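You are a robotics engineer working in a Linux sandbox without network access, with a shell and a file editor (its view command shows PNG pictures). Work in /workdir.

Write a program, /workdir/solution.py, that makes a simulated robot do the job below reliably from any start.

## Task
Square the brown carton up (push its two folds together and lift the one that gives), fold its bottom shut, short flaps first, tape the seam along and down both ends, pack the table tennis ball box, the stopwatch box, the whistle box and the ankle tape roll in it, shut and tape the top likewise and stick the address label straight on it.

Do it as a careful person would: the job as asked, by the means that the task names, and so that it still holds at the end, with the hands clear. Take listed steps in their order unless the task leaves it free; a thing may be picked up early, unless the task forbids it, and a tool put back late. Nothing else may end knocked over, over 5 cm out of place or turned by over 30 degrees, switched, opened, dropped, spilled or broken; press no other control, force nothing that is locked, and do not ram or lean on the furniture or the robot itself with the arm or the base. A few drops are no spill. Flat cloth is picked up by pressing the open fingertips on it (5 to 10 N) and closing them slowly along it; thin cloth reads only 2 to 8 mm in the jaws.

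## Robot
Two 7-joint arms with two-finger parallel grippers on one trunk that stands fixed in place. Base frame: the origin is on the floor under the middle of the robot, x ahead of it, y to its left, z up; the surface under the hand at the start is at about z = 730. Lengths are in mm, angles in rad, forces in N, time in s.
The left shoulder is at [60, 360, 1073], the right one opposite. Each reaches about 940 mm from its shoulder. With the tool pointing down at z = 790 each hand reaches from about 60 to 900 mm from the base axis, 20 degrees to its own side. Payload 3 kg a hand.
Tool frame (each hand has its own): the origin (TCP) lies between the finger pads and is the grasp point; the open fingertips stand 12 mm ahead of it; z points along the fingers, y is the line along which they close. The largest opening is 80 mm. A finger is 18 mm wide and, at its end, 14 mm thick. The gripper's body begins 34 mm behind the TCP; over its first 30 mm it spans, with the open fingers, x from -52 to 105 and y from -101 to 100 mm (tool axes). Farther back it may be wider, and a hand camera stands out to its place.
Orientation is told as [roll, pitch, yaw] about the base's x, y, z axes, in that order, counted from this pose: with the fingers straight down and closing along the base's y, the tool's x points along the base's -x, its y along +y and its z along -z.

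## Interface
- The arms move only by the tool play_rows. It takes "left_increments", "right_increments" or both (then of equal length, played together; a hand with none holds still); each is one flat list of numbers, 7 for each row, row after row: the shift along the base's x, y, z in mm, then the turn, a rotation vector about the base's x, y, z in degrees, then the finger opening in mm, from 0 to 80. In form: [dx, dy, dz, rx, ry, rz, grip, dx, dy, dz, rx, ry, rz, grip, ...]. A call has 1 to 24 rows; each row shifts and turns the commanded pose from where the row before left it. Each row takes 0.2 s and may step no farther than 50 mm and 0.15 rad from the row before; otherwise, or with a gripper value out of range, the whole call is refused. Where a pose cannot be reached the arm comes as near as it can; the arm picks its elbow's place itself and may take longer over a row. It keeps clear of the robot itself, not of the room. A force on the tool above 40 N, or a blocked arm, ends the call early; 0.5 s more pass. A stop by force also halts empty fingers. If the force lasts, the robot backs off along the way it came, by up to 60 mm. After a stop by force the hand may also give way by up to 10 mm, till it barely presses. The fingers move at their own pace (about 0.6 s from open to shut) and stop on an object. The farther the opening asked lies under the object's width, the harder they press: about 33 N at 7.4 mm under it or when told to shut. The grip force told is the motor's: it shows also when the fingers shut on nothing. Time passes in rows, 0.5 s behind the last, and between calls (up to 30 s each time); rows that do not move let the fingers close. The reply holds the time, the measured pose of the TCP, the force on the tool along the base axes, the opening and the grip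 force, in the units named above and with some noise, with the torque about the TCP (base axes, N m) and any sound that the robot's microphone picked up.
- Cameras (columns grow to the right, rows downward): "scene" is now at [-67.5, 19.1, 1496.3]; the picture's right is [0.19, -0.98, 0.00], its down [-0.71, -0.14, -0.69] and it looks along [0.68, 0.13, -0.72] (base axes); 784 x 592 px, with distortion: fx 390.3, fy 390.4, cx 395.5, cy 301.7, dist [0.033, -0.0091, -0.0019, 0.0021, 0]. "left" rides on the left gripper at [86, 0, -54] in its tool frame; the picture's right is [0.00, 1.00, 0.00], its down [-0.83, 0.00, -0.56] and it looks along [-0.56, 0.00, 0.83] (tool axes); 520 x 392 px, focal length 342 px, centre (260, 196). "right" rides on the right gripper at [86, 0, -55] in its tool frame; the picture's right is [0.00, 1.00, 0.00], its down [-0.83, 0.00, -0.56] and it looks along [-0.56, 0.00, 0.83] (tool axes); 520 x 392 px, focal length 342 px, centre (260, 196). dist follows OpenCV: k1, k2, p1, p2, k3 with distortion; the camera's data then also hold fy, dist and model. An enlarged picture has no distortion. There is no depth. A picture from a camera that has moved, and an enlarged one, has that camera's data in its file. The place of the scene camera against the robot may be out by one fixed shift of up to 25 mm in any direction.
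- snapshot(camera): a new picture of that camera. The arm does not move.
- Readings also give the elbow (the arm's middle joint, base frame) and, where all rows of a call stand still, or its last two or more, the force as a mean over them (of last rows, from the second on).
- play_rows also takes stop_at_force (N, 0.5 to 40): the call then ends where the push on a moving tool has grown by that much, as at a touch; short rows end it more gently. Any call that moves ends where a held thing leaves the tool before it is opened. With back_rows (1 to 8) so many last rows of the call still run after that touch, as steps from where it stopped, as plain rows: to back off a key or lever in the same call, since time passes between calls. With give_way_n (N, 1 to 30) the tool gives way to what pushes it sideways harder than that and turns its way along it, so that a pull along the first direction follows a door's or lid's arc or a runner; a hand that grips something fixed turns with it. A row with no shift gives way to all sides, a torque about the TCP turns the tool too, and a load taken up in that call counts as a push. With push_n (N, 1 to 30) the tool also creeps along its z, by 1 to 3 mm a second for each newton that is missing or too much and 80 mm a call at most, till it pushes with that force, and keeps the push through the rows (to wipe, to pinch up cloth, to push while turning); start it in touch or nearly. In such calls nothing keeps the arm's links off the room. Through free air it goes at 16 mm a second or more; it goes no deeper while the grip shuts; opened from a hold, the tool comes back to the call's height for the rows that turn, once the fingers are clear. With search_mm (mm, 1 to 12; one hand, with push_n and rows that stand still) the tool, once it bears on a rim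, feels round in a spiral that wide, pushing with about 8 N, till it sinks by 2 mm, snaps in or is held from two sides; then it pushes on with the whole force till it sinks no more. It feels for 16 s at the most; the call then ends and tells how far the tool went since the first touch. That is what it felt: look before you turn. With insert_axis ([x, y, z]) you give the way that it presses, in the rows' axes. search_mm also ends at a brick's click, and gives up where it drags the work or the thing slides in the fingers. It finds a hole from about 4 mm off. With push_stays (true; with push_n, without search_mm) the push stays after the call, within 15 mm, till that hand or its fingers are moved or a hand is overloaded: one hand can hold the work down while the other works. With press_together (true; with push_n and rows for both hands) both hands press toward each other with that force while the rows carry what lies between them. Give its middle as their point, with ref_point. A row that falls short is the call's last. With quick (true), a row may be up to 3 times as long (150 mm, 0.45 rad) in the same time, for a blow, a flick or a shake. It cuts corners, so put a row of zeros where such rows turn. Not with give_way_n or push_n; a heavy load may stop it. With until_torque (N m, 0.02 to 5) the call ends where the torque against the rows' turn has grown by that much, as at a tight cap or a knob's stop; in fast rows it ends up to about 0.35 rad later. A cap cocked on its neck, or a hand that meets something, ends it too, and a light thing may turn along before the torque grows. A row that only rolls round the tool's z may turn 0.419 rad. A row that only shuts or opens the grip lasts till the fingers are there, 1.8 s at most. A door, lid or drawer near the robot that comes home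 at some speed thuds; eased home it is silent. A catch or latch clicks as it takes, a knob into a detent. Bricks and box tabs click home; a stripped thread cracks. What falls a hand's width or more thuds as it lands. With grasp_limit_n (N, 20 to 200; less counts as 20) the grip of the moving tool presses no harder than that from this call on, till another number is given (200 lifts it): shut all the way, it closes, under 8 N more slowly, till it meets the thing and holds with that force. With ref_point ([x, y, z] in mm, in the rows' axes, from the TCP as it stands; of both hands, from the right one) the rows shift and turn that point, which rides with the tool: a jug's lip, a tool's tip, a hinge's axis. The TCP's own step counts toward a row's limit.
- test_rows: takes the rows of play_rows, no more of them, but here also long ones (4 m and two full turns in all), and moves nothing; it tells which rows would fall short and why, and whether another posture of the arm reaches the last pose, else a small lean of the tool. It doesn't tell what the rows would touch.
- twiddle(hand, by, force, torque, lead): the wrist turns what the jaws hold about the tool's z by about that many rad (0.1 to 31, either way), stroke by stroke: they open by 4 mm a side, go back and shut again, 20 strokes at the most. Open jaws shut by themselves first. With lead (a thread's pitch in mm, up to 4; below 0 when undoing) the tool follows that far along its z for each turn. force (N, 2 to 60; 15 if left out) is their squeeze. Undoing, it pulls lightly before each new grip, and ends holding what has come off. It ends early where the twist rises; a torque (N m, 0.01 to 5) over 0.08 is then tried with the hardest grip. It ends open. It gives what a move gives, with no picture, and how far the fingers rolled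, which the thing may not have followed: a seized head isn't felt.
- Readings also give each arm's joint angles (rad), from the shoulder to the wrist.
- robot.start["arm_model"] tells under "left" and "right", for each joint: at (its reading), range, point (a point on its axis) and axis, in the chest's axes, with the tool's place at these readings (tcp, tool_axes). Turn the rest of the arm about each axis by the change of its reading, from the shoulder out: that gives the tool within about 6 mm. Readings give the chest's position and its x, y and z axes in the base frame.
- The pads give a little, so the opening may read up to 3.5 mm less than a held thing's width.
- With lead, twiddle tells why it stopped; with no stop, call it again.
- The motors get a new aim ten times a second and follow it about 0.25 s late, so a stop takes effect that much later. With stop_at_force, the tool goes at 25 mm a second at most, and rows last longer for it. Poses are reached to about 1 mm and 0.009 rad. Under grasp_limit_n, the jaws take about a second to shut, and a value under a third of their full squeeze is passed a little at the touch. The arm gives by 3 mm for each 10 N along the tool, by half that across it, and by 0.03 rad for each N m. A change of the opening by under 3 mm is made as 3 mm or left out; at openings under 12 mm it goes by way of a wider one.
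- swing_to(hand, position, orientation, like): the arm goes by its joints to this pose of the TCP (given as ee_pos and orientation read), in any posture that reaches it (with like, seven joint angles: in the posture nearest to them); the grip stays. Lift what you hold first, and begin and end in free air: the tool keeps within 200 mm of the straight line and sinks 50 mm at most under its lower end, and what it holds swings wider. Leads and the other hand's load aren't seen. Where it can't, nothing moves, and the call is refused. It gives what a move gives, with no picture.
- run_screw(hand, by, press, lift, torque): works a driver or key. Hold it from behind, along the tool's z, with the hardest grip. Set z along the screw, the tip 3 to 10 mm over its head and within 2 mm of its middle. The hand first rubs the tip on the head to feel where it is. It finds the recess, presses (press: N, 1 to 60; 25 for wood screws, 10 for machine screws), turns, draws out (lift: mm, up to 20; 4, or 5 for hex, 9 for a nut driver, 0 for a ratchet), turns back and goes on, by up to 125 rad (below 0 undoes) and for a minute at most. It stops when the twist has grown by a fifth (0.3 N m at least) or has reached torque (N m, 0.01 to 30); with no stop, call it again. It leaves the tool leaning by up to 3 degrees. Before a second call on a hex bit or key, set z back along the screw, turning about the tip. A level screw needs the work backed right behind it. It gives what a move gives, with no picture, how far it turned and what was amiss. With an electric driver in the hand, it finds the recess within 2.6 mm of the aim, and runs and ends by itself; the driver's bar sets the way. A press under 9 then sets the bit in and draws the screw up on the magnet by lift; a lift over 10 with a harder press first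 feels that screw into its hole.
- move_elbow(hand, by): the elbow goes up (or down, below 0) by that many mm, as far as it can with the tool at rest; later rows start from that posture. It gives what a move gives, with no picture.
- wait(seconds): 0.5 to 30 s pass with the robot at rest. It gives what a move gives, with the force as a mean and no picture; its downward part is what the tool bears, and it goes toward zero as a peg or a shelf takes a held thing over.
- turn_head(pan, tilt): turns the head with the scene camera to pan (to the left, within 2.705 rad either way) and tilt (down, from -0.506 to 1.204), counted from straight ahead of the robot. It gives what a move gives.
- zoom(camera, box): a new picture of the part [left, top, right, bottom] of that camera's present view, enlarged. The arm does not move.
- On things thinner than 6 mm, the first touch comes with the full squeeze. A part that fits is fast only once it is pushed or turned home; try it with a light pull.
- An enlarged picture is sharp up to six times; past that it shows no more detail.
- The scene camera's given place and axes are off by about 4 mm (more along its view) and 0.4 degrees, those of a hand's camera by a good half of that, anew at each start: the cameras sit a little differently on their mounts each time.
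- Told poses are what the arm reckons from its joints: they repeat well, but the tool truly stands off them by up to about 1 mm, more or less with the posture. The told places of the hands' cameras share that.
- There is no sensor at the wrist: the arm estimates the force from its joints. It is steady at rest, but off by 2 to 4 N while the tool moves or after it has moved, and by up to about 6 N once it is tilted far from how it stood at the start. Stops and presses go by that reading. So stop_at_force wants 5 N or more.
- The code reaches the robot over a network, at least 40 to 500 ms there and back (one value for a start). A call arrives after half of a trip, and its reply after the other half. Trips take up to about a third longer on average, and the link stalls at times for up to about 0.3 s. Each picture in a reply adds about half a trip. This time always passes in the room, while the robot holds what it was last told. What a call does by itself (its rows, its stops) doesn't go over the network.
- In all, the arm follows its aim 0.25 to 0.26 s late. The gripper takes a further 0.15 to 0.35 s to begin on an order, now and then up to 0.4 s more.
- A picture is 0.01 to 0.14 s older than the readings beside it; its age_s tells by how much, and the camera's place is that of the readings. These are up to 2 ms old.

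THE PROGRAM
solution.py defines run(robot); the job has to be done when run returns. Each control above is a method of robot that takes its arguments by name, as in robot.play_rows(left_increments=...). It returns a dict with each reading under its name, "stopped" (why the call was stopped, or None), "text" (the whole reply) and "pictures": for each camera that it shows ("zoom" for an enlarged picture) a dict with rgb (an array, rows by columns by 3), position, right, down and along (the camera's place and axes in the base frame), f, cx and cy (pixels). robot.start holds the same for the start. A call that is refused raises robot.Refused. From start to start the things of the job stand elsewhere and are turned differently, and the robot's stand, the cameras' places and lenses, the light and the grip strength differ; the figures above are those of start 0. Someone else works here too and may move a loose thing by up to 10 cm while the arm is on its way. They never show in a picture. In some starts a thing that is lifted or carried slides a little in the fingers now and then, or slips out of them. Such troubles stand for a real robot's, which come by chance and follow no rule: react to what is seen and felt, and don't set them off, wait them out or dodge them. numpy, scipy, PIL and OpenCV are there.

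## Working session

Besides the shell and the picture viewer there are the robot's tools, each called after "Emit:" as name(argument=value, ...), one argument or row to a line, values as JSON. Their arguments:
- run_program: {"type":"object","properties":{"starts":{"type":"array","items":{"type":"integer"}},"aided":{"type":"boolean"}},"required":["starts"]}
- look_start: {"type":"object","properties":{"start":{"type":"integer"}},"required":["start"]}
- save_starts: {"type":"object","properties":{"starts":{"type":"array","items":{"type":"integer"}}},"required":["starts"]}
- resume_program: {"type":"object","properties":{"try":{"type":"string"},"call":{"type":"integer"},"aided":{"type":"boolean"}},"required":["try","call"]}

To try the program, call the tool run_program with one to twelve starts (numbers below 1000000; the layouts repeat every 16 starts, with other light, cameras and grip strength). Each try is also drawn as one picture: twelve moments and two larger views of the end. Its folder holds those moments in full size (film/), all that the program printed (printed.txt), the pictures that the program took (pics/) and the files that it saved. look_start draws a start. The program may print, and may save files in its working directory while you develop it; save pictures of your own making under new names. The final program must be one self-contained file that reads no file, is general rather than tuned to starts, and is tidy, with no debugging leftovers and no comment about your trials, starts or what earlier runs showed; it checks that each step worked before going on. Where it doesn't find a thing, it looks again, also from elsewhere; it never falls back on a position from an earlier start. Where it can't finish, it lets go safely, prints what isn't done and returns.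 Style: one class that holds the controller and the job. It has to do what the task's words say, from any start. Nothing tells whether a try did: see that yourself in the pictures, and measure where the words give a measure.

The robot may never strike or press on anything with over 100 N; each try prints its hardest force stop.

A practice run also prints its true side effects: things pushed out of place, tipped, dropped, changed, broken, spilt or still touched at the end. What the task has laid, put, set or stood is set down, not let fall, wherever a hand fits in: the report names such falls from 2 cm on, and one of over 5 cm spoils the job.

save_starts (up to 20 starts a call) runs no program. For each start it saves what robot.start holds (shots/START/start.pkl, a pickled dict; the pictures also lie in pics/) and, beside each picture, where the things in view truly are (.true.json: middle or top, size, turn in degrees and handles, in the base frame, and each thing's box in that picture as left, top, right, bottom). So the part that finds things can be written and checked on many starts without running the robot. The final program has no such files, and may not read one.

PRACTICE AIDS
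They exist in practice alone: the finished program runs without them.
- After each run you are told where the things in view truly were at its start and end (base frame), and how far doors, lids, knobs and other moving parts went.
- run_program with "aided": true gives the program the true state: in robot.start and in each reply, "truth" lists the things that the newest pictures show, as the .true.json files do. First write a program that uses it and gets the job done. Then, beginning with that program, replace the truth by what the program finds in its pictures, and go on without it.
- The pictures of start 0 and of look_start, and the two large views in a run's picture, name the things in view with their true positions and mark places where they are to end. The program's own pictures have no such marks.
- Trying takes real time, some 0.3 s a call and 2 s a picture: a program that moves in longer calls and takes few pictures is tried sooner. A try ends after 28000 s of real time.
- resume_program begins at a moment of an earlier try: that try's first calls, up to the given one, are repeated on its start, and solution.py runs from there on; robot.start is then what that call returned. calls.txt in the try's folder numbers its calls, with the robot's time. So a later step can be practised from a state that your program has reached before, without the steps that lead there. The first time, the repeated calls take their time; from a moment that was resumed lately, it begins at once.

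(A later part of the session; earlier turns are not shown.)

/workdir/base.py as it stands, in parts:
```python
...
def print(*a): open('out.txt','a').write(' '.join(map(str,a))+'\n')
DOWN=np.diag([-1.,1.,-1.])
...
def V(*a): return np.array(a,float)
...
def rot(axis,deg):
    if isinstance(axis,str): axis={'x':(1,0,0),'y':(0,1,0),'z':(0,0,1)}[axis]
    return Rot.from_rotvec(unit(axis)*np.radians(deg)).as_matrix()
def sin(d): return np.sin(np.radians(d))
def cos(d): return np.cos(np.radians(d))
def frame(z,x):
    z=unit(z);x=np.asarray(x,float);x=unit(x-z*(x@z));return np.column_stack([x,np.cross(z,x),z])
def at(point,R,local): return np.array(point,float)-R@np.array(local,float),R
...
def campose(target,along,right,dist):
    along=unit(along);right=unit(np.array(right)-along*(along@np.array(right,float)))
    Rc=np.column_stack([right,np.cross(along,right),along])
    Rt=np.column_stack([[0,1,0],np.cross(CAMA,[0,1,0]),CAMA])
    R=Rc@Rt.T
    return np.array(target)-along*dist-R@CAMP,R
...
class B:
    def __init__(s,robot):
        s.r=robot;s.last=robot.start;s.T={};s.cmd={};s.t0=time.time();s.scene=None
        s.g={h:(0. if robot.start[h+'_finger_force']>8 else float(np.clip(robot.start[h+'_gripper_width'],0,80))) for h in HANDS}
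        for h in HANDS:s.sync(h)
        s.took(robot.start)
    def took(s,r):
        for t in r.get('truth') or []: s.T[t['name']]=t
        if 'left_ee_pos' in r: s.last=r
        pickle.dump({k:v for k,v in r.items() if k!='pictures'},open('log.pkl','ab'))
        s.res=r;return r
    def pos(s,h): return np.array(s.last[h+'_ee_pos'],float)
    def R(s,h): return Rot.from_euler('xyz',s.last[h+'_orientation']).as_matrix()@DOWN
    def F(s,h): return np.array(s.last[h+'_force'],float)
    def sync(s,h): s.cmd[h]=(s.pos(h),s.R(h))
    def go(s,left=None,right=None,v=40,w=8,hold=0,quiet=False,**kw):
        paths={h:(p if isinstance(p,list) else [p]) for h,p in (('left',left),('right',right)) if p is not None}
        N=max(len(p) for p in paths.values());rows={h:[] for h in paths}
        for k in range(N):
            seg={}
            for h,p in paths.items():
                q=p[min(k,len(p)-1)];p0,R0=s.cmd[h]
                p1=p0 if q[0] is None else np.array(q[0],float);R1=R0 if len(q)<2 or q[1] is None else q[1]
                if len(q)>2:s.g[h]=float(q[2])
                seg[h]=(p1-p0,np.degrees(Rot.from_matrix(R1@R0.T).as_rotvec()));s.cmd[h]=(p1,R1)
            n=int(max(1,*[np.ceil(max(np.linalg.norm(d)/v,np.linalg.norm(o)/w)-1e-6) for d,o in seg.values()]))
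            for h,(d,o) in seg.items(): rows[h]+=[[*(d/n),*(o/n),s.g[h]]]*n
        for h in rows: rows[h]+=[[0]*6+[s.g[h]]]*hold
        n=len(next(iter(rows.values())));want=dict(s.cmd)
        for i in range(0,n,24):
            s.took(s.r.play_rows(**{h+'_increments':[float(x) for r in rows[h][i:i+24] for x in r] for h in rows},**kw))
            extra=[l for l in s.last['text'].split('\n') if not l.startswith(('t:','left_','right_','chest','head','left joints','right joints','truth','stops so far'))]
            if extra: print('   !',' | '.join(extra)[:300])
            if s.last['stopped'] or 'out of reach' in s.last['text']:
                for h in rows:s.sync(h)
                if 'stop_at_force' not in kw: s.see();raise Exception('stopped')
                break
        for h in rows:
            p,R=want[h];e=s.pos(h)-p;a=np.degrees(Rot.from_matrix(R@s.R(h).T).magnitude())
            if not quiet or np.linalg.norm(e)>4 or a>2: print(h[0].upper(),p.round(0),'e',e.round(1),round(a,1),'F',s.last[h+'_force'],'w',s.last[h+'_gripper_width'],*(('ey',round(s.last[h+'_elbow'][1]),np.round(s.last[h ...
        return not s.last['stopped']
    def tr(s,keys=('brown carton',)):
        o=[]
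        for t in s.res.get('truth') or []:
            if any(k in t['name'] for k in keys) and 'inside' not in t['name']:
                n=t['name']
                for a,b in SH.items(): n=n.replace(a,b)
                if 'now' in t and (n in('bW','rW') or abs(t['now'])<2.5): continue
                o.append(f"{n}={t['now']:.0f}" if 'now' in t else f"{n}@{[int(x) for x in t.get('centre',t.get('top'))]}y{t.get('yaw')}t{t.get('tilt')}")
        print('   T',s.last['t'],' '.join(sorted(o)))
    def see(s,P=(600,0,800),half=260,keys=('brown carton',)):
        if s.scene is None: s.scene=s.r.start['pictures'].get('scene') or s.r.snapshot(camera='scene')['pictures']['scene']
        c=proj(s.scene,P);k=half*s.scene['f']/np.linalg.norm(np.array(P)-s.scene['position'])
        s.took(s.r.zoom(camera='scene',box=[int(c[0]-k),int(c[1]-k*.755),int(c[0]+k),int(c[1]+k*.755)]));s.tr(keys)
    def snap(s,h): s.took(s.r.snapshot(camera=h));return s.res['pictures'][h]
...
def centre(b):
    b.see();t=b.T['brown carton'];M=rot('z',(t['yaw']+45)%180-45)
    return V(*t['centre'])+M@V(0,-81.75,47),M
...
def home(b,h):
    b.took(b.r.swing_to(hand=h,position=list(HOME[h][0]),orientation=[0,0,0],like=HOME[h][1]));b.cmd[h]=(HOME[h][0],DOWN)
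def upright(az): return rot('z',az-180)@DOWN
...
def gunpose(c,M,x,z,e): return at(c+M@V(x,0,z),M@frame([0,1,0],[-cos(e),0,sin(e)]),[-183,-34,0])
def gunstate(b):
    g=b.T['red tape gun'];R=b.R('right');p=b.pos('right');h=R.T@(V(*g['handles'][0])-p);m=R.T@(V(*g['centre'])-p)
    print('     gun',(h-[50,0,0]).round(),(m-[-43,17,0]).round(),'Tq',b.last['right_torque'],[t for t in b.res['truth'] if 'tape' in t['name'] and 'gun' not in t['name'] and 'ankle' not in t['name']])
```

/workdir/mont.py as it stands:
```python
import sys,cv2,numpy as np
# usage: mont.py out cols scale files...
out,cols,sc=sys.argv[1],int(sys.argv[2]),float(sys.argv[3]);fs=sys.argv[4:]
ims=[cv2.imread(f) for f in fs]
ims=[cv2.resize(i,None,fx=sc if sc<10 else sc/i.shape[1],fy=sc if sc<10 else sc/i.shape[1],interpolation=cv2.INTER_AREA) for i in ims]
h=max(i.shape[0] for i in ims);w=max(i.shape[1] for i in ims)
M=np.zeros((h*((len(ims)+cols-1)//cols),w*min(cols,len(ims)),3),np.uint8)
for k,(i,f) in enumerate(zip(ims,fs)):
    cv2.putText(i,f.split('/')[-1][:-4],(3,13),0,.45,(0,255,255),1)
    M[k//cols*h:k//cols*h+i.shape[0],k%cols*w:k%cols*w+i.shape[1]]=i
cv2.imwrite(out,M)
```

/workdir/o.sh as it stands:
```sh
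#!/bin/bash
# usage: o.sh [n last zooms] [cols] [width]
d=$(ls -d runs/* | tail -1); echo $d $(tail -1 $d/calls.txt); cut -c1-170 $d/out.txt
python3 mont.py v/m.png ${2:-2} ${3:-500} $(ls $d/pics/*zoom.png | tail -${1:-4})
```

```bash
cd /workdir && ./o.sh 6 3 430; d=$(ls -d runs/* | tail -1); python3 mont.py v/m.png 4 400 $(ls $d/pics/*left.png | tail -2) $(ls $d/pics/*zoom.png | tail -10)
```

```text
runs/023_start1 129 201.5 s zoom
   T 163.8 C@[570, 52, 861]y-167.0t90 bB=90 fB=90 lB=90 rB=90
   ! heard: rip
R [ 629.  -18. 1109.] e [-0.   1.2  6. ] 1.6 F [5.9, 0.0, 20.0] w 22.1
   T 166.2 C@[570, 52, 861]y-167.0t90 bB=90 fB=90 lB=90 rB=90
     gun [-2. -1.  1.] [-2.  0.  0.] Tq [0.16, -0.5, 0.49] []
L [ 484.  152. 1028.] e [-0.6  1.2 -7.7] 0.2 F [-0.9, -3.9, -0.8] w 29.7 ey 318 [-0.1 -0.2  0.5  2.4  0.1  0.9  0.4]
   T 168.6 C@[570, 52, 861]y-167.0t90 bB=90 fB=90 lB=90 lW=90 rB=90
L [580. 130. 994.] e [ 0.6  1.8 -7. ] 0.7 F [-2.5, -3.3, -0.6] w 29.7 ey 370 [-0.3  0.2  0.4  2.4  2.   1.2  0.3]
   ! heard: rip, rip
R [ 532.  -41. 1109.] e [1.2 1.1 5.7] 1.4 F [5.7, -1.1, 25.4] w 22.1
   T 176.2 C@[570, 52, 861]y-167.0t90 bB=90 fB=90 lB=90 lW=90 rB=90
     gun [-2. -1.  0.] [-2. -1.  0.] Tq [0.18, -0.59, 0.61] []
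   ! heard: rip, rip
R [ 393.  -73. 1076.] e [-0.3 -0.2 -4.5] 0.5 F [4.5, -1.2, -0.4] w 23.0
   T 181.1 C@[570, 53, 861]y-167.0t90 bB=90 fB=90 lB=90 lW=90 rB=90
     gun [ 1. -4.  0.] [ 2.  3. -0.] Tq [0.01, -0.25, 0.6] []
L [637.  27. 963.] e [ 1.3  1.  -5.8] 0.6 F [-2.0, -0.6, 0.4] w 39.8 ey 301 [ 0.2  0.4  0.3  2.   0.4  0.6 -1.2]
L [637.  27. 923.] e [ 1.5 -0.4  5.3] 0.4 F [-5.1, -3.1, 21.6] w 39.8
   ! heard: rip
R [ 340.  -85. 1036.] e [-1.5  0.7 -3.1] 1.8 F [2.8, -1.3, 6.9] w 23.8
   T 190.8 C@[571, 51, 861]y-167.0t90 bB=90 fB=90 lB=90 lW=90 rB=90
     gun [ 1. -6. -0.] [ 3.  5. -1.] Tq [0.04, -1.26, 0.48] []
   ! heard: rip
R [340. -85. 986.] e [-1.6  0.3 -1. ] 2.9 F [0.8, -0.9, 9.4] w 30.5
   T 193.0 C@[571, 51, 861]y-167.0t90 bB=90 fB=90 lB=90 lW=90 rB=90
     gun [ -4. -19.  -0.] [ 9. 15. -0.] Tq [0.14, -1.81, 0.49] []
   ! heard: rip
R [ 361.  -80. 1006.] e [-1.   0.2 -1.1] 3.1 F [-0.7, -1.2, 8.1] w 31.9
   T 194.8 C@[571, 51, 861]y-167.0t90 bB=90 fB=90 lB=90 lW=90 rB=90
     gun [ -5. -20.  -0.] [10. 17. -1.] Tq [0.42, -1.82, 0.35] []
   ! heard: rip
R [ 382.  -75. 1020.] e [-1.6  1.  -0.4] 3.7 F [0.6, -2.2, 10.4] w 33.3
   T 196.5 C@[571, 51, 861]y-167.0t90 bB=90 fB=90 lB=90 lW=90 rB=90
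     gun [ -6. -22.  -1.] [10. 18. -0.] Tq [0.43, -2.34, 0.37] []
   ! heard: rip
R [ 405.  -70. 1031.] e [-0.4  0.5  2.3] 5.0 F [-1.5, -2.3, 16.6] w 34.2
   T 198.1 C@[571, 51, 861]y-167.0t90 bB=90 fB=90 lB=90 lW=90 rB=90
     gun [ -8. -23.  -1.] [12. 19. -0.] Tq [0.45, -2.78, 0.18] []
   ! heard: rip
R [ 429.  -64. 1039.] e [-0.8  0.6  4.4] 6.9 F [-1.6, -4.2, 25.3] w 36.1
   T 199.7 C@[570, 52, 861]y-167.0t90 bB=90 fB=90 lB=90 lW=90 rB=90
     gun [-10. -25.  -3.] [12. 21.  0.] Tq [0.26, -3.82, 0.04] []
   ! heard: rip
R [ 400.  -71. 1039.] e [0.6 0.6 2.8] 6.3 F [4.3, -0.9, 18.9] w 37.0
   T 201.4 C@[570, 52, 861]y-167.0t90 bB=90 fB=90 lB=90 lW=90 rB=90
     gun [-11. -25.  -3.] [13. 22.  1.] Tq [0.79, -3.44, 0.48] []
```

View /workdir/v/m.png

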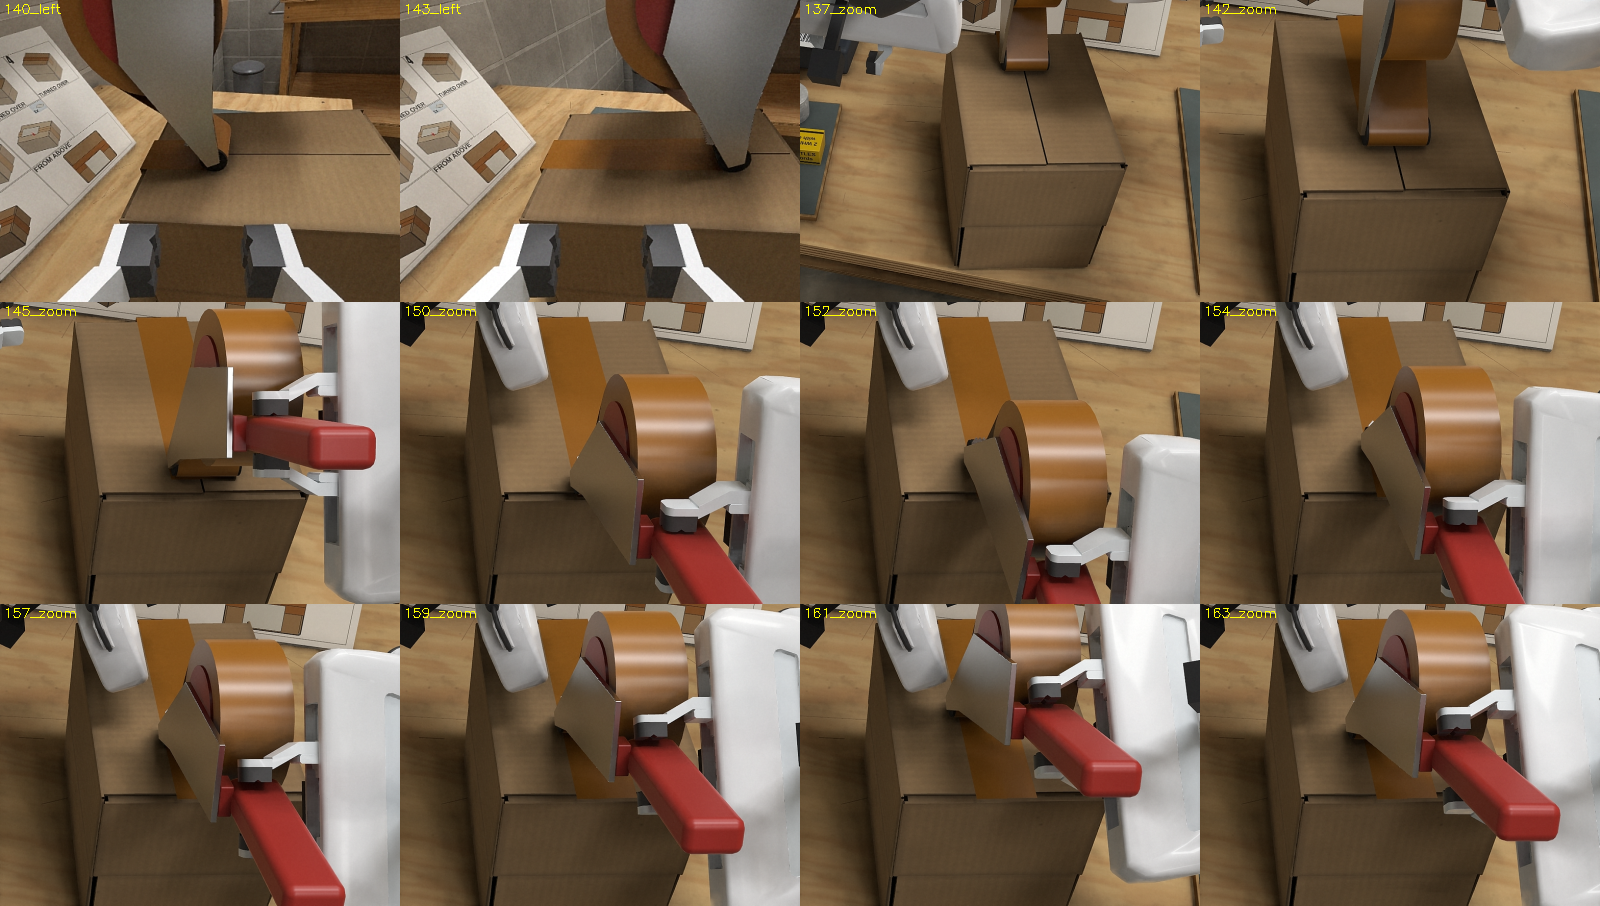

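```bash
cd /workdir
python3 - <<'EOF'
s=open('base.py').read()
s=s.replace("""        s.took(robot.start)
""","""        s.took(robot.start)
        try:
            f=open('/workdir/cmds.pkl','rb');best=2.
            while 1:
                key,cmd,g=pickle.load(f);d=np.abs(key-s.key()).max()
                if d<=best:best=d;s.cmd=cmd;s.g=g
        except (EOFError,OSError): pass
    def key(s): return np.r_[s.last['t'],s.pos('left'),s.pos('right')]
""")
s=s.replace("""        return not s.last['stopped']""","""        pickle.dump((s.key(),s.cmd,s.g),open('/workdir/cmds.pkl','ab'))
        return not s.last['stopped']""")
s=s.replace("if 'now' in t and (n in('bW','rW') or abs(t['now'])<2.5)","if 'now' in t and (n in('bW','rW') or abs(t['now'])<2.5 or abs(t['now']-90)<.6)")
open('base.py','w').write(s)
EOF
cat base.py > solution.py; cat >> solution.py <<'EOF'
def main(b):
    c,M=centre(b);b.cmd['left']=(b.cmd['left'][0]-V(0,-1.6,7.7),b.cmd['left'][1])
    def go(ps,v=8): b.go(right=[gunpose(c,M,*p) for p in ps],v=v);b.see((500,-40,900),150);gunstate(b)
    go([(120,-50,85),(120,0,85),(117,9,83),(108,16,80),(40,16,80)])
    p,R=b.cmd['left'];b.go(left=[(p-R[:,2]*40,),(p+V(-30,200,100),DOWN)],quiet=True)
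    go([(-95,16,80),(-100,18,35)])
    R=M@rot('x',-25)@upright(90)
    b.go(left=[(*at(c+M@V(60,45,40),R,[9,0,12]),40)],quiet=True);b.go(left=[at(c+M@V(60,45,-3),R,[9,0,12])],v=8)
    go([(-115,18,35),(-125,12,35),(-129,0,35),(-121,-6,35)])
    go([(-121,-50,35)])
    for e in (42,50,58,66): go([(-121,-50,e)])
    go([(-150,-50,66)])
    go([(-180,50,80)])
EOF
sed -n 86,92p runs/022_start1/calls.txt
```

```text
86 151.3 s play_rows
87 152.2 s play_rows
88 152.3 s zoom
89 154.4 s play_rows
90 154.6 s zoom
91 156.7 s play_rows
92 156.8 s zoom
```

Emit:
resume_program(
  try="022_start1",
  call=89,
  aided=true,
)

```text
start 1: the program ran to its end; ended at 193 s after 27 calls; force stops 0; side effects: parcel gun is still touched; parcel front bottom is still touched; picture: runs/024_start1/film.png
truly, at the start (base frame, mm): brown carton middle [658.0, 55.0, 732.0], turned -90.0 degrees; table tennis ball box middle [514.0, 314.0, 761.0], turned 95.0 degrees; brown carton inside top [613.0, 55.0, 813.0], turned -90.0 degrees; stopwatch box middle [590.0, 366.0, 755.0], turned 95.0 degrees; whistle box middle [595.0, 256.0, 754.0], turned 95.0 degrees; ankle tape roll middle [666.0, 293.0, 759.0], turned 95.0 degrees; address label middle [797.0, 295.0, 805.0], turned -90.0 degrees; gear board middle [589.0, 321.0, 735.0], turned 95.0 degrees; brown carton back bottom flap middle [567.0, -105.0, 741.0], turned to 0.0 degrees (shut 90.0, open 0.0); brown carton right bottom flap middle [571.0, -135.0, 735.0], turned to -0.0 degrees (shut 90.0, open 0.0); brown carton back wall middle [658.0, -105.0, 741.0], turned to 178.0 degrees (shut 90.0, open 0.0); brown carton front bottom flap middle [567.0, 55.0, 732.0], turned to 0.0 degrees (shut 90.0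, open 0.0); brown carton left bottom flap middle [571.0, 85.0, 738.0], turned to 0.0 degrees (shut 90.0, open 0.0); brown carton back top flap middle [749.0, -105.0, 741.0], turned to 0.0 degrees (shut 90.0, open 0.0); brown carton left wall middle [658.0, 85.0, 738.0], turned to 2.0 degrees (shut 90.0, open 0.0); red tape gun middle [661.0, -335.0, 769.0], turned 0.0 degrees
truly, at the end (base frame, mm): brown carton middle [572.0, 53.0, 861.0], turned -166.0 degrees; table tennis ball box middle [514.0, 314.0, 761.0], turned 95.0 degrees; brown carton inside top [592.0, -27.0, 906.0], turned -166.0 degrees; stopwatch box middle [590.0, 366.0, 755.0], turned 95.0 degrees; whistle box middle [595.0, 256.0, 754.0], turned 95.0 degrees; ankle tape roll middle [666.0, 293.0, 759.0], turned 95.0 degrees; address label middle [797.0, 295.0, 805.0], turned -90.0 degrees; brown carton front bottom flap middle [582.0, 13.0, 912.0], turned to 90.3 degrees (shut 90.0, open 0.0); red tape gun middle [438.0, -62.0, 1102.0], turned 17.0 degrees; brown carton back bottom flap middle [602.0, -67.0, 912.0], turned to 90.3 degrees (shut 90.0, open 0.0); brown carton right bottom flap middle [523.0, -43.0, 908.0], turned to 90.0 degrees (shut 90.0, open 0.0); brown carton back wall middle [611.0, -106.0, 861.0], turned to 89.8 degrees (shut 90.0, open 0.0); brown carton left top flap middle [701.0, -1.0, 774.0], turned to -0.0 degrees (shut 90.0, open 0.0); brown carton front top flap middle [573.0, 52.0, 770.0], turned to 0.9 degrees (shut 90.0, open 0.0); brown carton right wall middle [483.0, -53.0, 861.0], turned to 90.2 degrees (shut 90.0, open 0.0); brown carton back top flap middle [611.0, -106.0, 770.0], turned to 1.1 degrees (shut 90.0, open 0.0)
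truly, parts that move: brown carton back bottom flap turns from 90 (shut) to 0 (open) degrees: 0 at the start, 0 to 90.3 on the way, 90.3 at the end; brown carton right bottom flap turns from 90 (shut) to 0 (open) degrees: -0 at the start, -0 to 90 on the way, 90 at the end; brown carton back wall turns from 90 (shut) to 0 (open) degrees: 178 at the start, 89.8 to 178 on the way, 89.8 at the end; brown carton front bottom flap turns from 90 (shut) to 0 (open) degrees: 0 at the start, 0 to 90.3 on the way, 90.3 at the end; brown carton left bottom flap turns from 90 (shut) to 0 (open) degrees: 0 at the start, 0 to 90 on the way, 90 at the end; brown carton back top flap turns from 90 (shut) to 0 (open) degrees: 0 at the start, 0 to 1.7 on the way, 1.1 at the end; brown carton left wall turns from 90 (shut) to 0 (open) degrees: 2 at the start, 2 to 90.2 on the way, 90.2 at the end; brown carton right wall turns from 90 (shut) to 0 (open) degrees: 89.6 at the start, 89.6 to 90.2 on the way, 90.2 at the end
```

```bash
cd /workdir && ./o.sh 8 4 400
```

```text
runs/024_start1 116 193.0 s zoom
   T 154.4 C@[570, 52, 861]y-167.0t90
   ! heard: rip, rip, rip
R [ 629.  -18. 1110.] e [-0.6  0.7  5.1] 0.9 F [5.2, -0.4, 9.9] w 22.1
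   T 161.1 C@[570, 52, 861]y-167.0t90
     gun [-2. -1. -0.] [-2.  0. -0.] Tq [-0.09, -0.28, 0.51] []
   ! heard: rip, rip, rip, rip
   ! heard: rip
R [ 364.  -79. 1059.] e [ 1.   0.2 -0.6] 0.6 F [4.3, -1.4, -0.1] w 22.1
   T 171.9 C@[570, 53, 861]y-167.0t90
     gun [-1. -1.  0.] [-1.  1. -1.] Tq [-0.17, -0.24, 0.64] []
   ! heard: rip
L [637.  27. 920.] e [ 1.  -0.7  8.2] 0.4 F [-1.1, -1.3, 17.2] w 39.8
   ! heard: rip
R [ 343.  -84. 1035.] e [-1.2  0.  -1.9] 1.5 F [-3.5, -2.6, -2.4] w 22.1
   T 179.1 C@[571, 51, 861]y-167.0t90
     gun [-1. -0. -1.] [-1. -0. -1.] Tq [-0.43, 0.79, 0.34] []
   ! heard: rip
R [343. -84. 991.] e [-0.5  0.3 -1.7] 1.3 F [-0.8, -2.1, -2.9] w 22.1
   T 181.2 C@[571, 52, 861]y-167.0t90
     gun [-0.  0. -0.] [-1. -1. -0.] Tq [-0.38, 0.71, 0.53] []
R [ 360.  -80. 1006.] e [-0.4  0.3 -1.1] 1.1 F [-2.1, -2.1, -4.6] w 22.1
   T 182.6 C@[571, 52, 861]y-167.0t90
     gun [-1.  0. -0.] [-1. -1. -1.] Tq [-0.17, 0.77, 0.33] []
   ! heard: snap
R [ 381.  -75. 1020.] e [-1.4 -0.  -0.6] 1.1 F [-4.3, -4.7, -3.5] w 22.1
   T 184.3 C@[571, 52, 861]y-167.0t90
     gun [-1.  0.  0.] [-1. -1. -0.] Tq [-0.2, 0.66, 0.35] []
R [ 404.  -70. 1031.] e [-2.5  0.3  1.4] 1.5 F [-10.7, -6.4, 5.8] w 22.7
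   T 185.9 C@[572, 53, 861]y-166.0t90
     gun [-1.  2. -1.] [-2. -3. -0.] Tq [-0.26, 1.0, 0.46] []
R [ 428.  -65. 1039.] e [-2.5  0.7  3.7] 1.4 F [-12.4, -5.0, 13.5] w 24.4
   T 187.6 C@[572, 53, 861]y-166.0t90
     gun [-0.  7.  0.] [-2. -6.  1.] Tq [-0.34, 0.96, 0.28] []
R [ 400.  -71. 1039.] e [ 0.9  0.2 -1.1] 0.3 F [4.3, -0.9, -4.8] w 22.1
   T 189.2 C@[572, 53, 861]y-166.0t90
     gun [ 0.  1. -1.] [-1. -0.  1.] Tq [-0.05, 0.12, 0.66] []
R [ 415.  -68. 1144.] e [-0.4 -0.5 -0.8] 0.5 F [2.2, -0.8, -5.7] w 22.1
   T 192.8 C@[572, 53, 861]y-166.0t90
     gun [-1.  0. -1.] [-2. -1. -0.] Tq [-0.03, 0.05, 0.39] []
```

View /workdir/v/m.png

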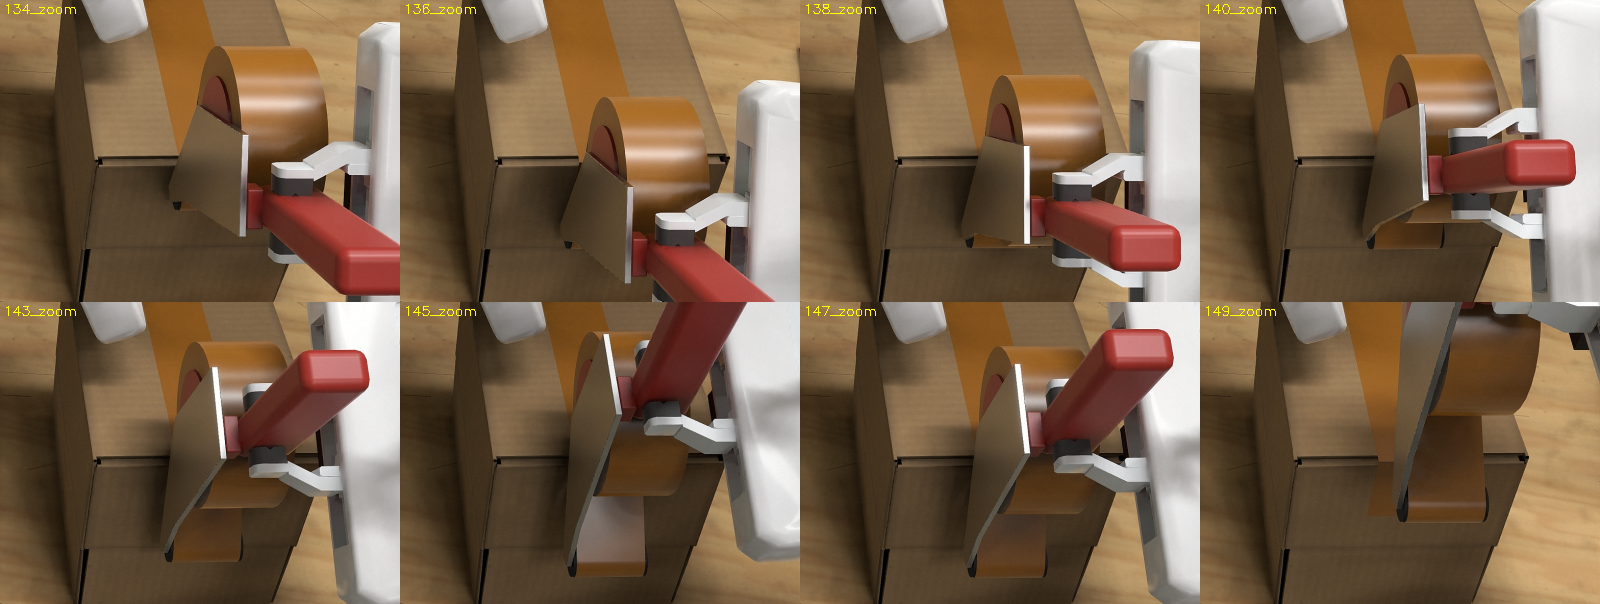

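```bash
cd /workdir
cat base.py > solution.py; cat >> solution.py <<'EOF'
def main(b):
    c,M=centre(b);P=V(618,-352,769)
    b.go(left=(b.cmd['left'][0]+V(0,100,120),),quiet=True);home(b,'left')
    b.go(right=[(V(560,-250,1130),),(P+Z*200,DOWN),(P+Z*15,)]);b.go(right=(P,),v=5);b.go(right=(P,None,50),hold=3);b.go(right=(P+Z*200,));b.see(keys=('gun',));home(b,'right')
    b.see(c+M@V(-113,0,-40),130)
    b.go(right=campose(c+M@V(113,0,-50),M@V(-.5,1,-.5),M@V(1,.5,0),260));b.snap('right')
    b.go(right=(V(600,-330,1080),DOWN));home(b,'right')
    b.see((1018,-25,890),210)
EOF
```

```text
(no output)
```

Emit:
resume_program(
  try="024_start1",
  call=115,
  aided=true,
)

```text
start 1: the program ran to its end; ended at 215 s after 14 calls; force stops 0; side effects: none; picture: runs/025_start1/film.png
truly, at the start (base frame, mm): brown carton middle [658.0, 55.0, 732.0], turned -90.0 degrees; table tennis ball box middle [514.0, 314.0, 761.0], turned 95.0 degrees; brown carton inside top [613.0, 55.0, 813.0], turned -90.0 degrees; stopwatch box middle [590.0, 366.0, 755.0], turned 95.0 degrees; whistle box middle [595.0, 256.0, 754.0], turned 95.0 degrees; ankle tape roll middle [666.0, 293.0, 759.0], turned 95.0 degrees; address label middle [797.0, 295.0, 805.0], turned -90.0 degrees; gear board middle [589.0, 321.0, 735.0], turned 95.0 degrees; brown carton back bottom flap middle [567.0, -105.0, 741.0], turned to 0.0 degrees (shut 90.0, open 0.0); brown carton right bottom flap middle [571.0, -135.0, 735.0], turned to -0.0 degrees (shut 90.0, open 0.0); brown carton back wall middle [658.0, -105.0, 741.0], turned to 178.0 degrees (shut 90.0, open 0.0); brown carton front bottom flap middle [567.0, 55.0, 732.0], turned to 0.0 degrees (shut 90.0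, open 0.0); brown carton left bottom flap middle [571.0, 85.0, 738.0], turned to 0.0 degrees (shut 90.0, open 0.0); brown carton back top flap middle [749.0, -105.0, 741.0], turned to 0.0 degrees (shut 90.0, open 0.0); brown carton left wall middle [658.0, 85.0, 738.0], turned to 2.0 degrees (shut 90.0, open 0.0); red tape gun middle [661.0, -335.0, 769.0], turned 0.0 degrees
truly, at the end (base frame, mm): brown carton middle [570.0, 57.0, 861.0], turned -166.0 degrees; table tennis ball box middle [514.0, 314.0, 761.0], turned 95.0 degrees; brown carton inside top [589.0, -23.0, 906.0], turned -166.0 degrees; stopwatch box middle [590.0, 366.0, 755.0], turned 95.0 degrees; whistle box middle [595.0, 256.0, 754.0], turned 95.0 degrees; ankle tape roll middle [666.0, 293.0, 759.0], turned 95.0 degrees; address label middle [797.0, 295.0, 805.0], turned -90.0 degrees; brown carton back wall middle [609.0, -102.0, 861.0], turned to 89.8 degrees (shut 90.0, open 0.0); brown carton back bottom flap middle [599.0, -62.0, 912.0], turned to 90.3 degrees (shut 90.0, open 0.0); brown carton left bottom flap middle [659.0, -6.0, 908.0], turned to 90.0 degrees (shut 90.0, open 0.0); brown carton left wall middle [698.0, 4.0, 861.0], turned to 90.2 degrees (shut 90.0, open 0.0); brown carton back top flap middle [609.0, -102.0, 770.0], turned to 0.7 degrees (shut 90.0, open 0.0); red tape gun middle [661.0, -335.0, 769.0], turned 0.0 degrees; brown carton right bottom flap middle [520.0, -39.0, 908.0], turned to 90.0 degrees (shut 90.0, open 0.0); brown carton front bottom flap middle [579.0, 17.0, 912.0], turned to 90.3 degrees (shut 90.0, open 0.0); tape gun board middle [668.0, -340.0, 735.0], turned -90.0 degrees
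truly, parts that move: brown carton back bottom flap turns from 90 (shut) to 0 (open) degrees: 0 at the start, 0 to 90.3 on the way, 90.3 at the end; brown carton right bottom flap turns from 90 (shut) to 0 (open) degrees: -0 at the start, -0 to 90 on the way, 90 at the end; brown carton back wall turns from 90 (shut) to 0 (open) degrees: 178 at the start, 89.8 to 178 on the way, 89.8 at the end; brown carton front bottom flap turns from 90 (shut) to 0 (open) degrees: 0 at the start, 0 to 90.3 on the way, 90.3 at the end; brown carton left bottom flap turns from 90 (shut) to 0 (open) degrees: 0 at the start, 0 to 90 on the way, 90 at the end; brown carton back top flap turns from 90 (shut) to 0 (open) degrees: 0 at the start, 0 to 1.1 on the way, 0.7 at the end; brown carton left wall turns from 90 (shut) to 0 (open) degrees: 2 at the start, 2 to 90.2 on the way, 90.2 at the end; brown carton right wall turns from 90 (shut) to 0 (open) degrees: 90.2 at the start, 90.2 to 90.2 on the way, 90.2 at the end
```

```bash
cd /workdir && ./o.sh 8 4 400;  d=$(ls -d runs/* | tail -1); python3 mont.py v/m.png 2 700 $(ls $d/pics/*right.png | tail -1) $(ls $d/pics/*zoom.png | tail -2)
```

```text
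runs/025_start1 129 214.5 s zoom
   T 192.8 C@[572, 53, 861]y-166.0t90
R [ 618. -352.  784.] e [-0.7 -0.9 -1.5] 0.2 F [1.4, 0.7, -6.3] w 22.1 ey -380 [-0.1  0.5  0.1  2.2 -0.2  0.4  0.1]
R [ 618. -352.  769.] e [-0.3 -0.7  0.1] 1.2 F [-1.6, 0.4, 0.4] w 22.1
R [ 618. -352.  769.] e [-0.7 -0.8  0.1] 1.1 F [0.4, 0.9, -0.1] w 50.1 ey -379 [-0.1  0.6  0.1  2.2 -0.2  0.4  0.1]
R [ 618. -352.  969.] e [-0.6 -1.2 -1.4] 0.3 F [0.5, -0.4, -1.5] w 50.1 ey -367 [-0.2  0.2  0.2  2.2 -0.   0.8  0. ]
   T 209.0 red tape gun@[661, -335, 769]y0.0t0 tape gun board@[668, -340, 735]y-90.0t0
   T 211.0 C@[570, 57, 861]y-166.0t90
   ! right hand out of reach, approached as far as the arm can: row 10 (row 10: the arm is stretched; short by 23.0 mm and 0.087 rad)
   T 214.4 C@[570, 57, 861]y-166.0t90
^^^
  File "solution.py", line 219, in main
    b.go(right=campose(c+M@V(113,0,-50),M@V(-.5,1,-.5),M@V(1,.5,0),260));b.snap('right')
    ~~~~^^^^^^^^^^^^^^^^^^^^^^^^^^^^^^^^^^^^^^^^^^^^^^^^^^^^^^^^^^^^^^^^
  File "solution.py", line 72, in go
    if 'stop_at_force' not in kw: s.see();raise Exception('stopped')
                                          ^^^^^^^^^^^^^^^^^^^^^^^^^^
Exception: stopped
ls: cannot access 'runs/025_start1/pics/*right.png': No such file or directory
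```

View /workdir/v/m.png

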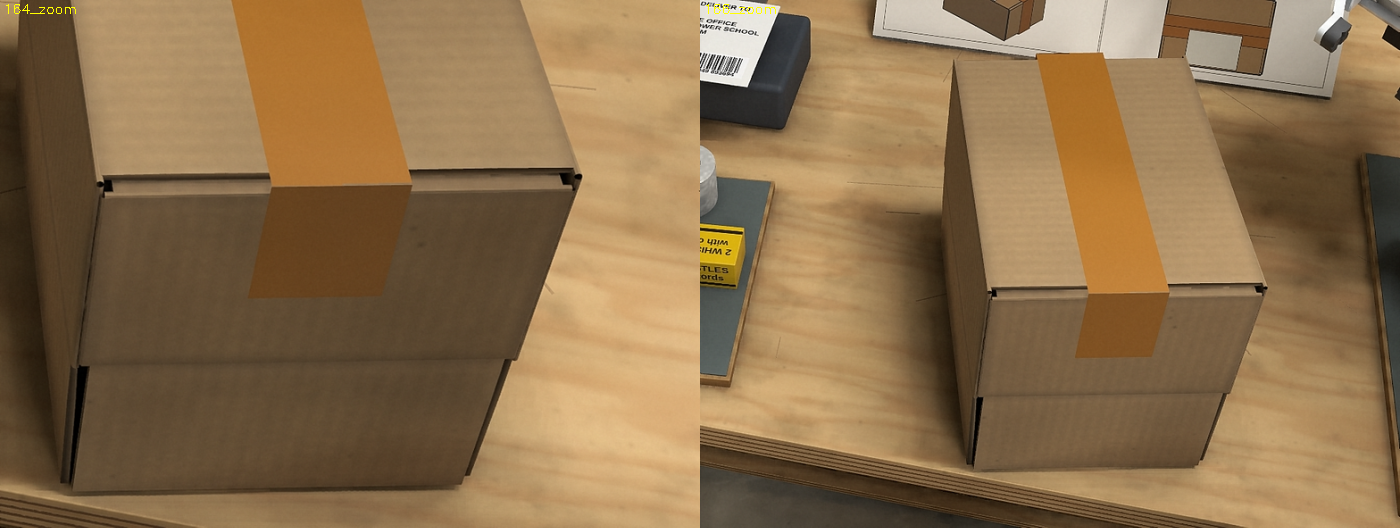

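```bash
cd /workdir
cat >> base.py <<'EOF'
def flip(b,c1,yaw1=15):
    c,M=centre(b);c0=c-Z*47;c1=V(*c1,784.5);off=V(0,0,12)
    def both(s,pre,up=0):
        T=rot('y',180*s);o=c0+(c1-c0)*s+Z*up;cd=T@-Z;tau=-28+66*s;e=8*np.clip(tau/3,-1,1);out=[]
        for k in (1,-1):
            n=V(0,-k,0);out.append((*at(o+M@(T@off+n*(pre-83.5)+cd*-e),M@frame(n*cos(tau)-cd*sin(tau),cd),[-e,0,11.5]),70))
        return out
    def go(ps,**k): b.go(left=[p[0] for p in ps],right=[p[1] for p in ps],**k)
    def lift(s):
        a=180*s;need=730+12+113.5*abs(sin(a))+max(131*cos(a),-54.5*cos(a));return max(need-(c0+(c1-c0)*s)[2],10)
    b.go(left=(c+M@V(0,230,120),M@upright(90)),right=(c+M@V(0,-230,120),M@upright(-90)))
    go([both(0,-30,60),both(0,-15)]);go([both(0,5)],v=6)
    go([both(s,5,lift(s)) for s in np.linspace(0,.5,12)],v=21);b.see()
    go([both(s,5,lift(s)) for s in np.linspace(.5,1,12)],v=21);b.see()
    go([both(1,5,0)],v=6);go([both(1,-20,0)],v=8,quiet=True);go([both(1,-50,60),both(1,-60,200)],quiet=True);b.see()
def pack(b,name,side,floor=737.5):
    b.see((590,320,760),keys=(name,));t=b.T[name];w,h=t['size'][1:];az=(t['yaw']-45)%180+45
    if 'roll' in name: az=140
    Rp=rot('z',az-90)@rot('x',15)@upright(90);P=V(*t['centre'][:2],740+h-7)
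    b.go(left=[(P+Z*100,Rp,w+18),(P+Z*30,)],quiet=True);b.go(left=(P,),v=15,quiet=True);b.go(left=(P,None,0),hold=3,grasp_limit_n=20)
    c,M=centre(b);c[2]=0;R=M@rot('x',15)@upright(90)
    def here(x,z,R=R): return c+M@V(x,-6,z),R
    z=floor+h-7;x=5*side
    b.go(left=[(V(*P[:2],990),),here(x*0,990)])
    b.go(left=[here(0,850),here(x,z+10)],v=15);b.go(left=here(x,z),v=5);b.see(keys=(name,'carton'))
    b.go(left=(*here(x,z),w+10),hold=2,quiet=True)
    if side:
        Rd=M@rot('y',4*side)@rot('x',15)@upright(90)
        b.go(left=[here(x,z+30),(*here(-10*side,z+30,Rd),0)],hold=3,v=15,quiet=True)
        b.go(left=here(-10*side,z+19.5,Rd),v=5)
        b.go(left=[(*here((-10+g/8)*side,z+19.5+g/40,Rd),g) for g in range(16,81,8)],hold=1,v=10);b.see(keys=(name,'carton'))
        b.go(left=[here(0,z+32),(*here(0,z+32),10)],hold=2,quiet=True);b.go(left=here(0,772),v=10)
        b.go(left=[(*here(x*g/80,772),g) for g in range(20,81,10)],hold=1,v=10)
    b.go(left=here(0,960),v=25,quiet=True);b.snap('left');b.tr((name,));b.see(keys=(name,'carton'))
EOF
cat base.py > solution.py; cat >> solution.py <<'EOF'
def main(b):
    flip(b,(600,-20));home(b,'left');home(b,'right')
    pack(b,'table tennis ball box',-1);pack(b,'ankle tape roll',1);pack(b,'stopwatch box',0,733.5);pack(b,'whistle box',0,763.5)
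EOF
grep swing runs/025_start1/calls.txt | tail -1
```

```text
126 211.0 s swing_to
```

Emit:
resume_program(
  try="025_start1",
  call=126,
  aided=true,
)

```text
start 1: the program ran to its end; ended at 225 s after 7 calls; force stops 1, the hardest at 48 N; side effects: parcel is still touched; parcel back is still touched; picture: runs/026_start1/film.png
truly, at the start (base frame, mm): brown carton middle [658.0, 55.0, 732.0], turned -90.0 degrees; table tennis ball box middle [514.0, 314.0, 761.0], turned 95.0 degrees; brown carton inside top [613.0, 55.0, 813.0], turned -90.0 degrees; stopwatch box middle [590.0, 366.0, 755.0], turned 95.0 degrees; whistle box middle [595.0, 256.0, 754.0], turned 95.0 degrees; ankle tape roll middle [666.0, 293.0, 759.0], turned 95.0 degrees; address label middle [797.0, 295.0, 805.0], turned -90.0 degrees; gear board middle [589.0, 321.0, 735.0], turned 95.0 degrees; brown carton back bottom flap middle [567.0, -105.0, 741.0], turned to 0.0 degrees (shut 90.0, open 0.0); brown carton right bottom flap middle [571.0, -135.0, 735.0], turned to -0.0 degrees (shut 90.0, open 0.0); brown carton back wall middle [658.0, -105.0, 741.0], turned to 178.0 degrees (shut 90.0, open 0.0); brown carton front bottom flap middle [567.0, 55.0, 732.0], turned to 0.0 degrees (shut 90.0, open 0.0); brown carton left bottom flap middle [571.0, 85.0, 738.0], turned to 0.0 degrees (shut 90.0, open 0.0); brown carton back top flap middle [749.0, -105.0, 741.0], turned to 0.0 degrees (shut 90.0, open 0.0); brown carton left wall middle [658.0, 85.0, 738.0], turned to 2.0 degrees (shut 90.0, open 0.0); red tape gun middle [661.0, -335.0, 769.0], turned 0.0 degrees
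truly, at the end (base frame, mm): brown carton middle [563.0, 55.0, 861.0], turned -166.0 degrees; table tennis ball box middle [514.0, 314.0, 761.0], turned 95.0 degrees; brown carton inside top [583.0, -24.0, 906.0], turned -166.0 degrees; stopwatch box middle [590.0, 366.0, 755.0], turned 95.0 degrees; whistle box middle [595.0, 256.0, 754.0], turned 95.0 degrees; address label middle [797.0, 295.0, 805.0], turned -90.0 degrees; brown carton back wall middle [604.0, -103.0, 862.0], turned to 89.8 degrees (shut 90.0, open 0.0); brown carton back bottom flap middle [594.0, -64.0, 912.0], turned to 90.2 degrees (shut 90.0, open 0.0); brown carton front bottom flap middle [573.0, 16.0, 912.0], turned to 90.3 degrees (shut 90.0, open 0.0); brown carton front top flap middle [563.0, 55.0, 770.0], turned to -0.2 degrees (shut 90.0, open 0.0); brown carton back top flap middle [604.0, -103.0, 770.0], turned to 0.3 degrees (shut 90.0, open 0.0); brown carton left wall middle [692.0, 4.0, 862.0], turned to 90.2 degrees (shut 90.0, open 0.0); brown carton right bottom flap middle [514.0, -41.0, 908.0], turned to 90.0 degrees (shut 90.0, open 0.0); brown carton right wall middle [475.0, -52.0, 862.0], turned to 90.2 degrees (shut 90.0, open 0.0); brown carton right top flap middle [475.0, -52.0, 774.0], turned to 0.0 degrees (shut 90.0, open 0.0); red tape gun middle [661.0, -335.0, 769.0], turned 0.0 degrees
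truly, parts that move: brown carton back bottom flap turns from 90 (shut) to 0 (open) degrees: 0 at the start, 0 to 90.3 on the way, 90.2 at the end; brown carton right bottom flap turns from 90 (shut) to 0 (open) degrees: -0 at the start, -0 to 90 on the way, 90 at the end; brown carton back wall turns from 90 (shut) to 0 (open) degrees: 178 at the start, 89.8 to 178 on the way, 89.8 at the end; brown carton front bottom flap turns from 90 (shut) to 0 (open) degrees: 0 at the start, 0 to 90.3 on the way, 90.3 at the end; brown carton left bottom flap turns from 90 (shut) to 0 (open) degrees: 0 at the start, 0 to 0 on the way, 0 at the end; brown carton back top flap turns from 90 (shut) to 0 (open) degrees: 0 at the start, 0 to 1.1 on the way, 0.3 at the end; brown carton left wall turns from 90 (shut) to 0 (open) degrees: 2 at the start, 2 to 90.2 on the way, 90.2 at the end; brown carton front top flap turns from 90 (shut) to 0 (open) degrees: 0.9 at the start, -0.3 to 1.9 on the way, -0.2 at the end
```

```bash
cd /workdir && ./o.sh 8 4 350
```

```text
runs/026_start1 133 224.6 s zoom
   T 211.0 C@[570, 57, 861]y-166.0t90
L [ 534.  201. 1028.] e [-0.   0.2  0.1] 0.5 F [-0.2, -0.5, 1.4] w 39.8 ey 339 [ 0.2 -0.1  0.1  2.3  0.   0.9 -1. ]
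R [ 645. -245. 1028.] e [-0.3  0.9 -0.1] 0.2 F [0.6, 0.2, -0.8] w 50.1 ey -339 [ 0.1  0.2  0.1  1.9 -0.   1.  -1.6]
L [564.  79. 877.] e [-0.2 -0.3  0. ] 0.4 F [0.1, -1.7, -0.8] w 69.7 ey 310 [ 0.2  0.4  0.1  2.3  1.8  0.8 -2.6]
R [ 615. -124.  877.] e [-0.1  1.3  0.5] 0.3 F [1.7, -1.5, -0.7] w 70.0 ey -370 [-0.2  0.6  0.3  1.9  1.   1.1 -2.4]
L [569.  60. 877.] e [-0.2 13.2 -1. ] 0.4 F [-7.4, 24.1, 1.7] w 69.7
R [ 610. -105.  877.] e [  5.8 -13.8   0.9] 0.9 F [6.8, -26.0, -0.3] w 70.0
   ! stopped in row 23 (right hand): the force on the tool passed its limit at 48 N (the readings are from after the stop); the commanded pose is now the measured one
   T 224.5 C@[562, 55, 861]y-166.0t90
^^^^^^^^^
  File "solution.py", line 221, in go
    def go(ps,**k): b.go(left=[p[0] for p in ps],right=[p[1] for p in ps],**k)
                    ~~~~^^^^^^^^^^^^^^^^^^^^^^^^^^^^^^^^^^^^^^^^^^^^^^^^^^^^^^
  File "solution.py", line 72, in go
    if 'stop_at_force' not in kw: s.see();raise Exception('stopped')
                                          ^^^^^^^^^^^^^^^^^^^^^^^^^^
Exception: stopped
```

View /workdir/v/m.png

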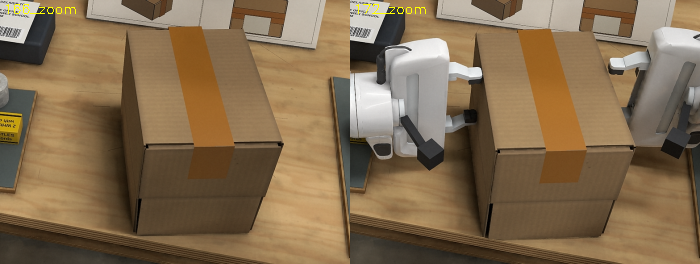

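```bash
cd /workdir && ls runs/026_start1/film; tail -4 runs/026_start1/calls.txt; python3 mont.py v/m.png 3 520 $(ls runs/026_start1/film/* | tail -3); python3 -c "
import pickle
f=open('runs/026_start1/log.pkl','rb');rs=[]
try:
    while 1: rs.append(pickle.load(f))
except EOFError: pass
print(rs[-2]['text'][:1200])"
```

```text
00_189s.png
01_189s.png
02_203s.png
03_203s.png
04_203s.png
05_211s.png
06_211s.png
07_225s.png
08_225s.png
09_225s.png
10_225s.png
11_225s.png
130 217.7 s play_rows
131 219.1 s play_rows
132 224.5 s play_rows
133 224.6 s zoom
t: 224.5
left_ee_pos: [585.5, 76.9, 866.3]
left_orientation: [-1.574, -0.054, 0.319]
left_force: [-4.9, 2.5, 4.9]
left_torque: [-0.23, 0.1, 0.11]
left_gripper_width: 69.7
left_finger_force: 0.1
left_joint angles: [-0.021, 0.616, 0.234, 2.208, 2.009, 1.307, -1.388]
left_elbow: [308.0, 346.2, 1285.1]
right_ee_pos: [634.5, -111.2, 876.9]
right_orientation: [1.567, -0.049, 0.168]
right_force: [2.0, -6.0, 4.3]
right_torque: [0.09, 0.06, 0.59]
right_gripper_width: 70.8
right_finger_force: 1.8
right_joint angles: [-0.19, 0.841, 0.304, 1.763, 1.319, 1.461, -1.026]
right_elbow: [346.9, -390.0, 1224.9]
left joints allow a turn about the tool's z of: [2.269, -3.491]
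right joints allow a turn about the tool's z of: [2.967, -2.618]
chest position: [0.1, -0.2, 1073.0]
chest axes: [[1.0, -0.0001, -0.0001], [0.0001, 1.0, 0.0002], [0.0001, -0.0002, 1.0]]
head pan, tilt: [0.225, 0.766]
stops so far: 1, the hardest at 48 N
stopped in row 23 (right hand): the force on the tool passed its limit at 48 N (the readings are from after the stop); the commanded pose is now the measured one
```

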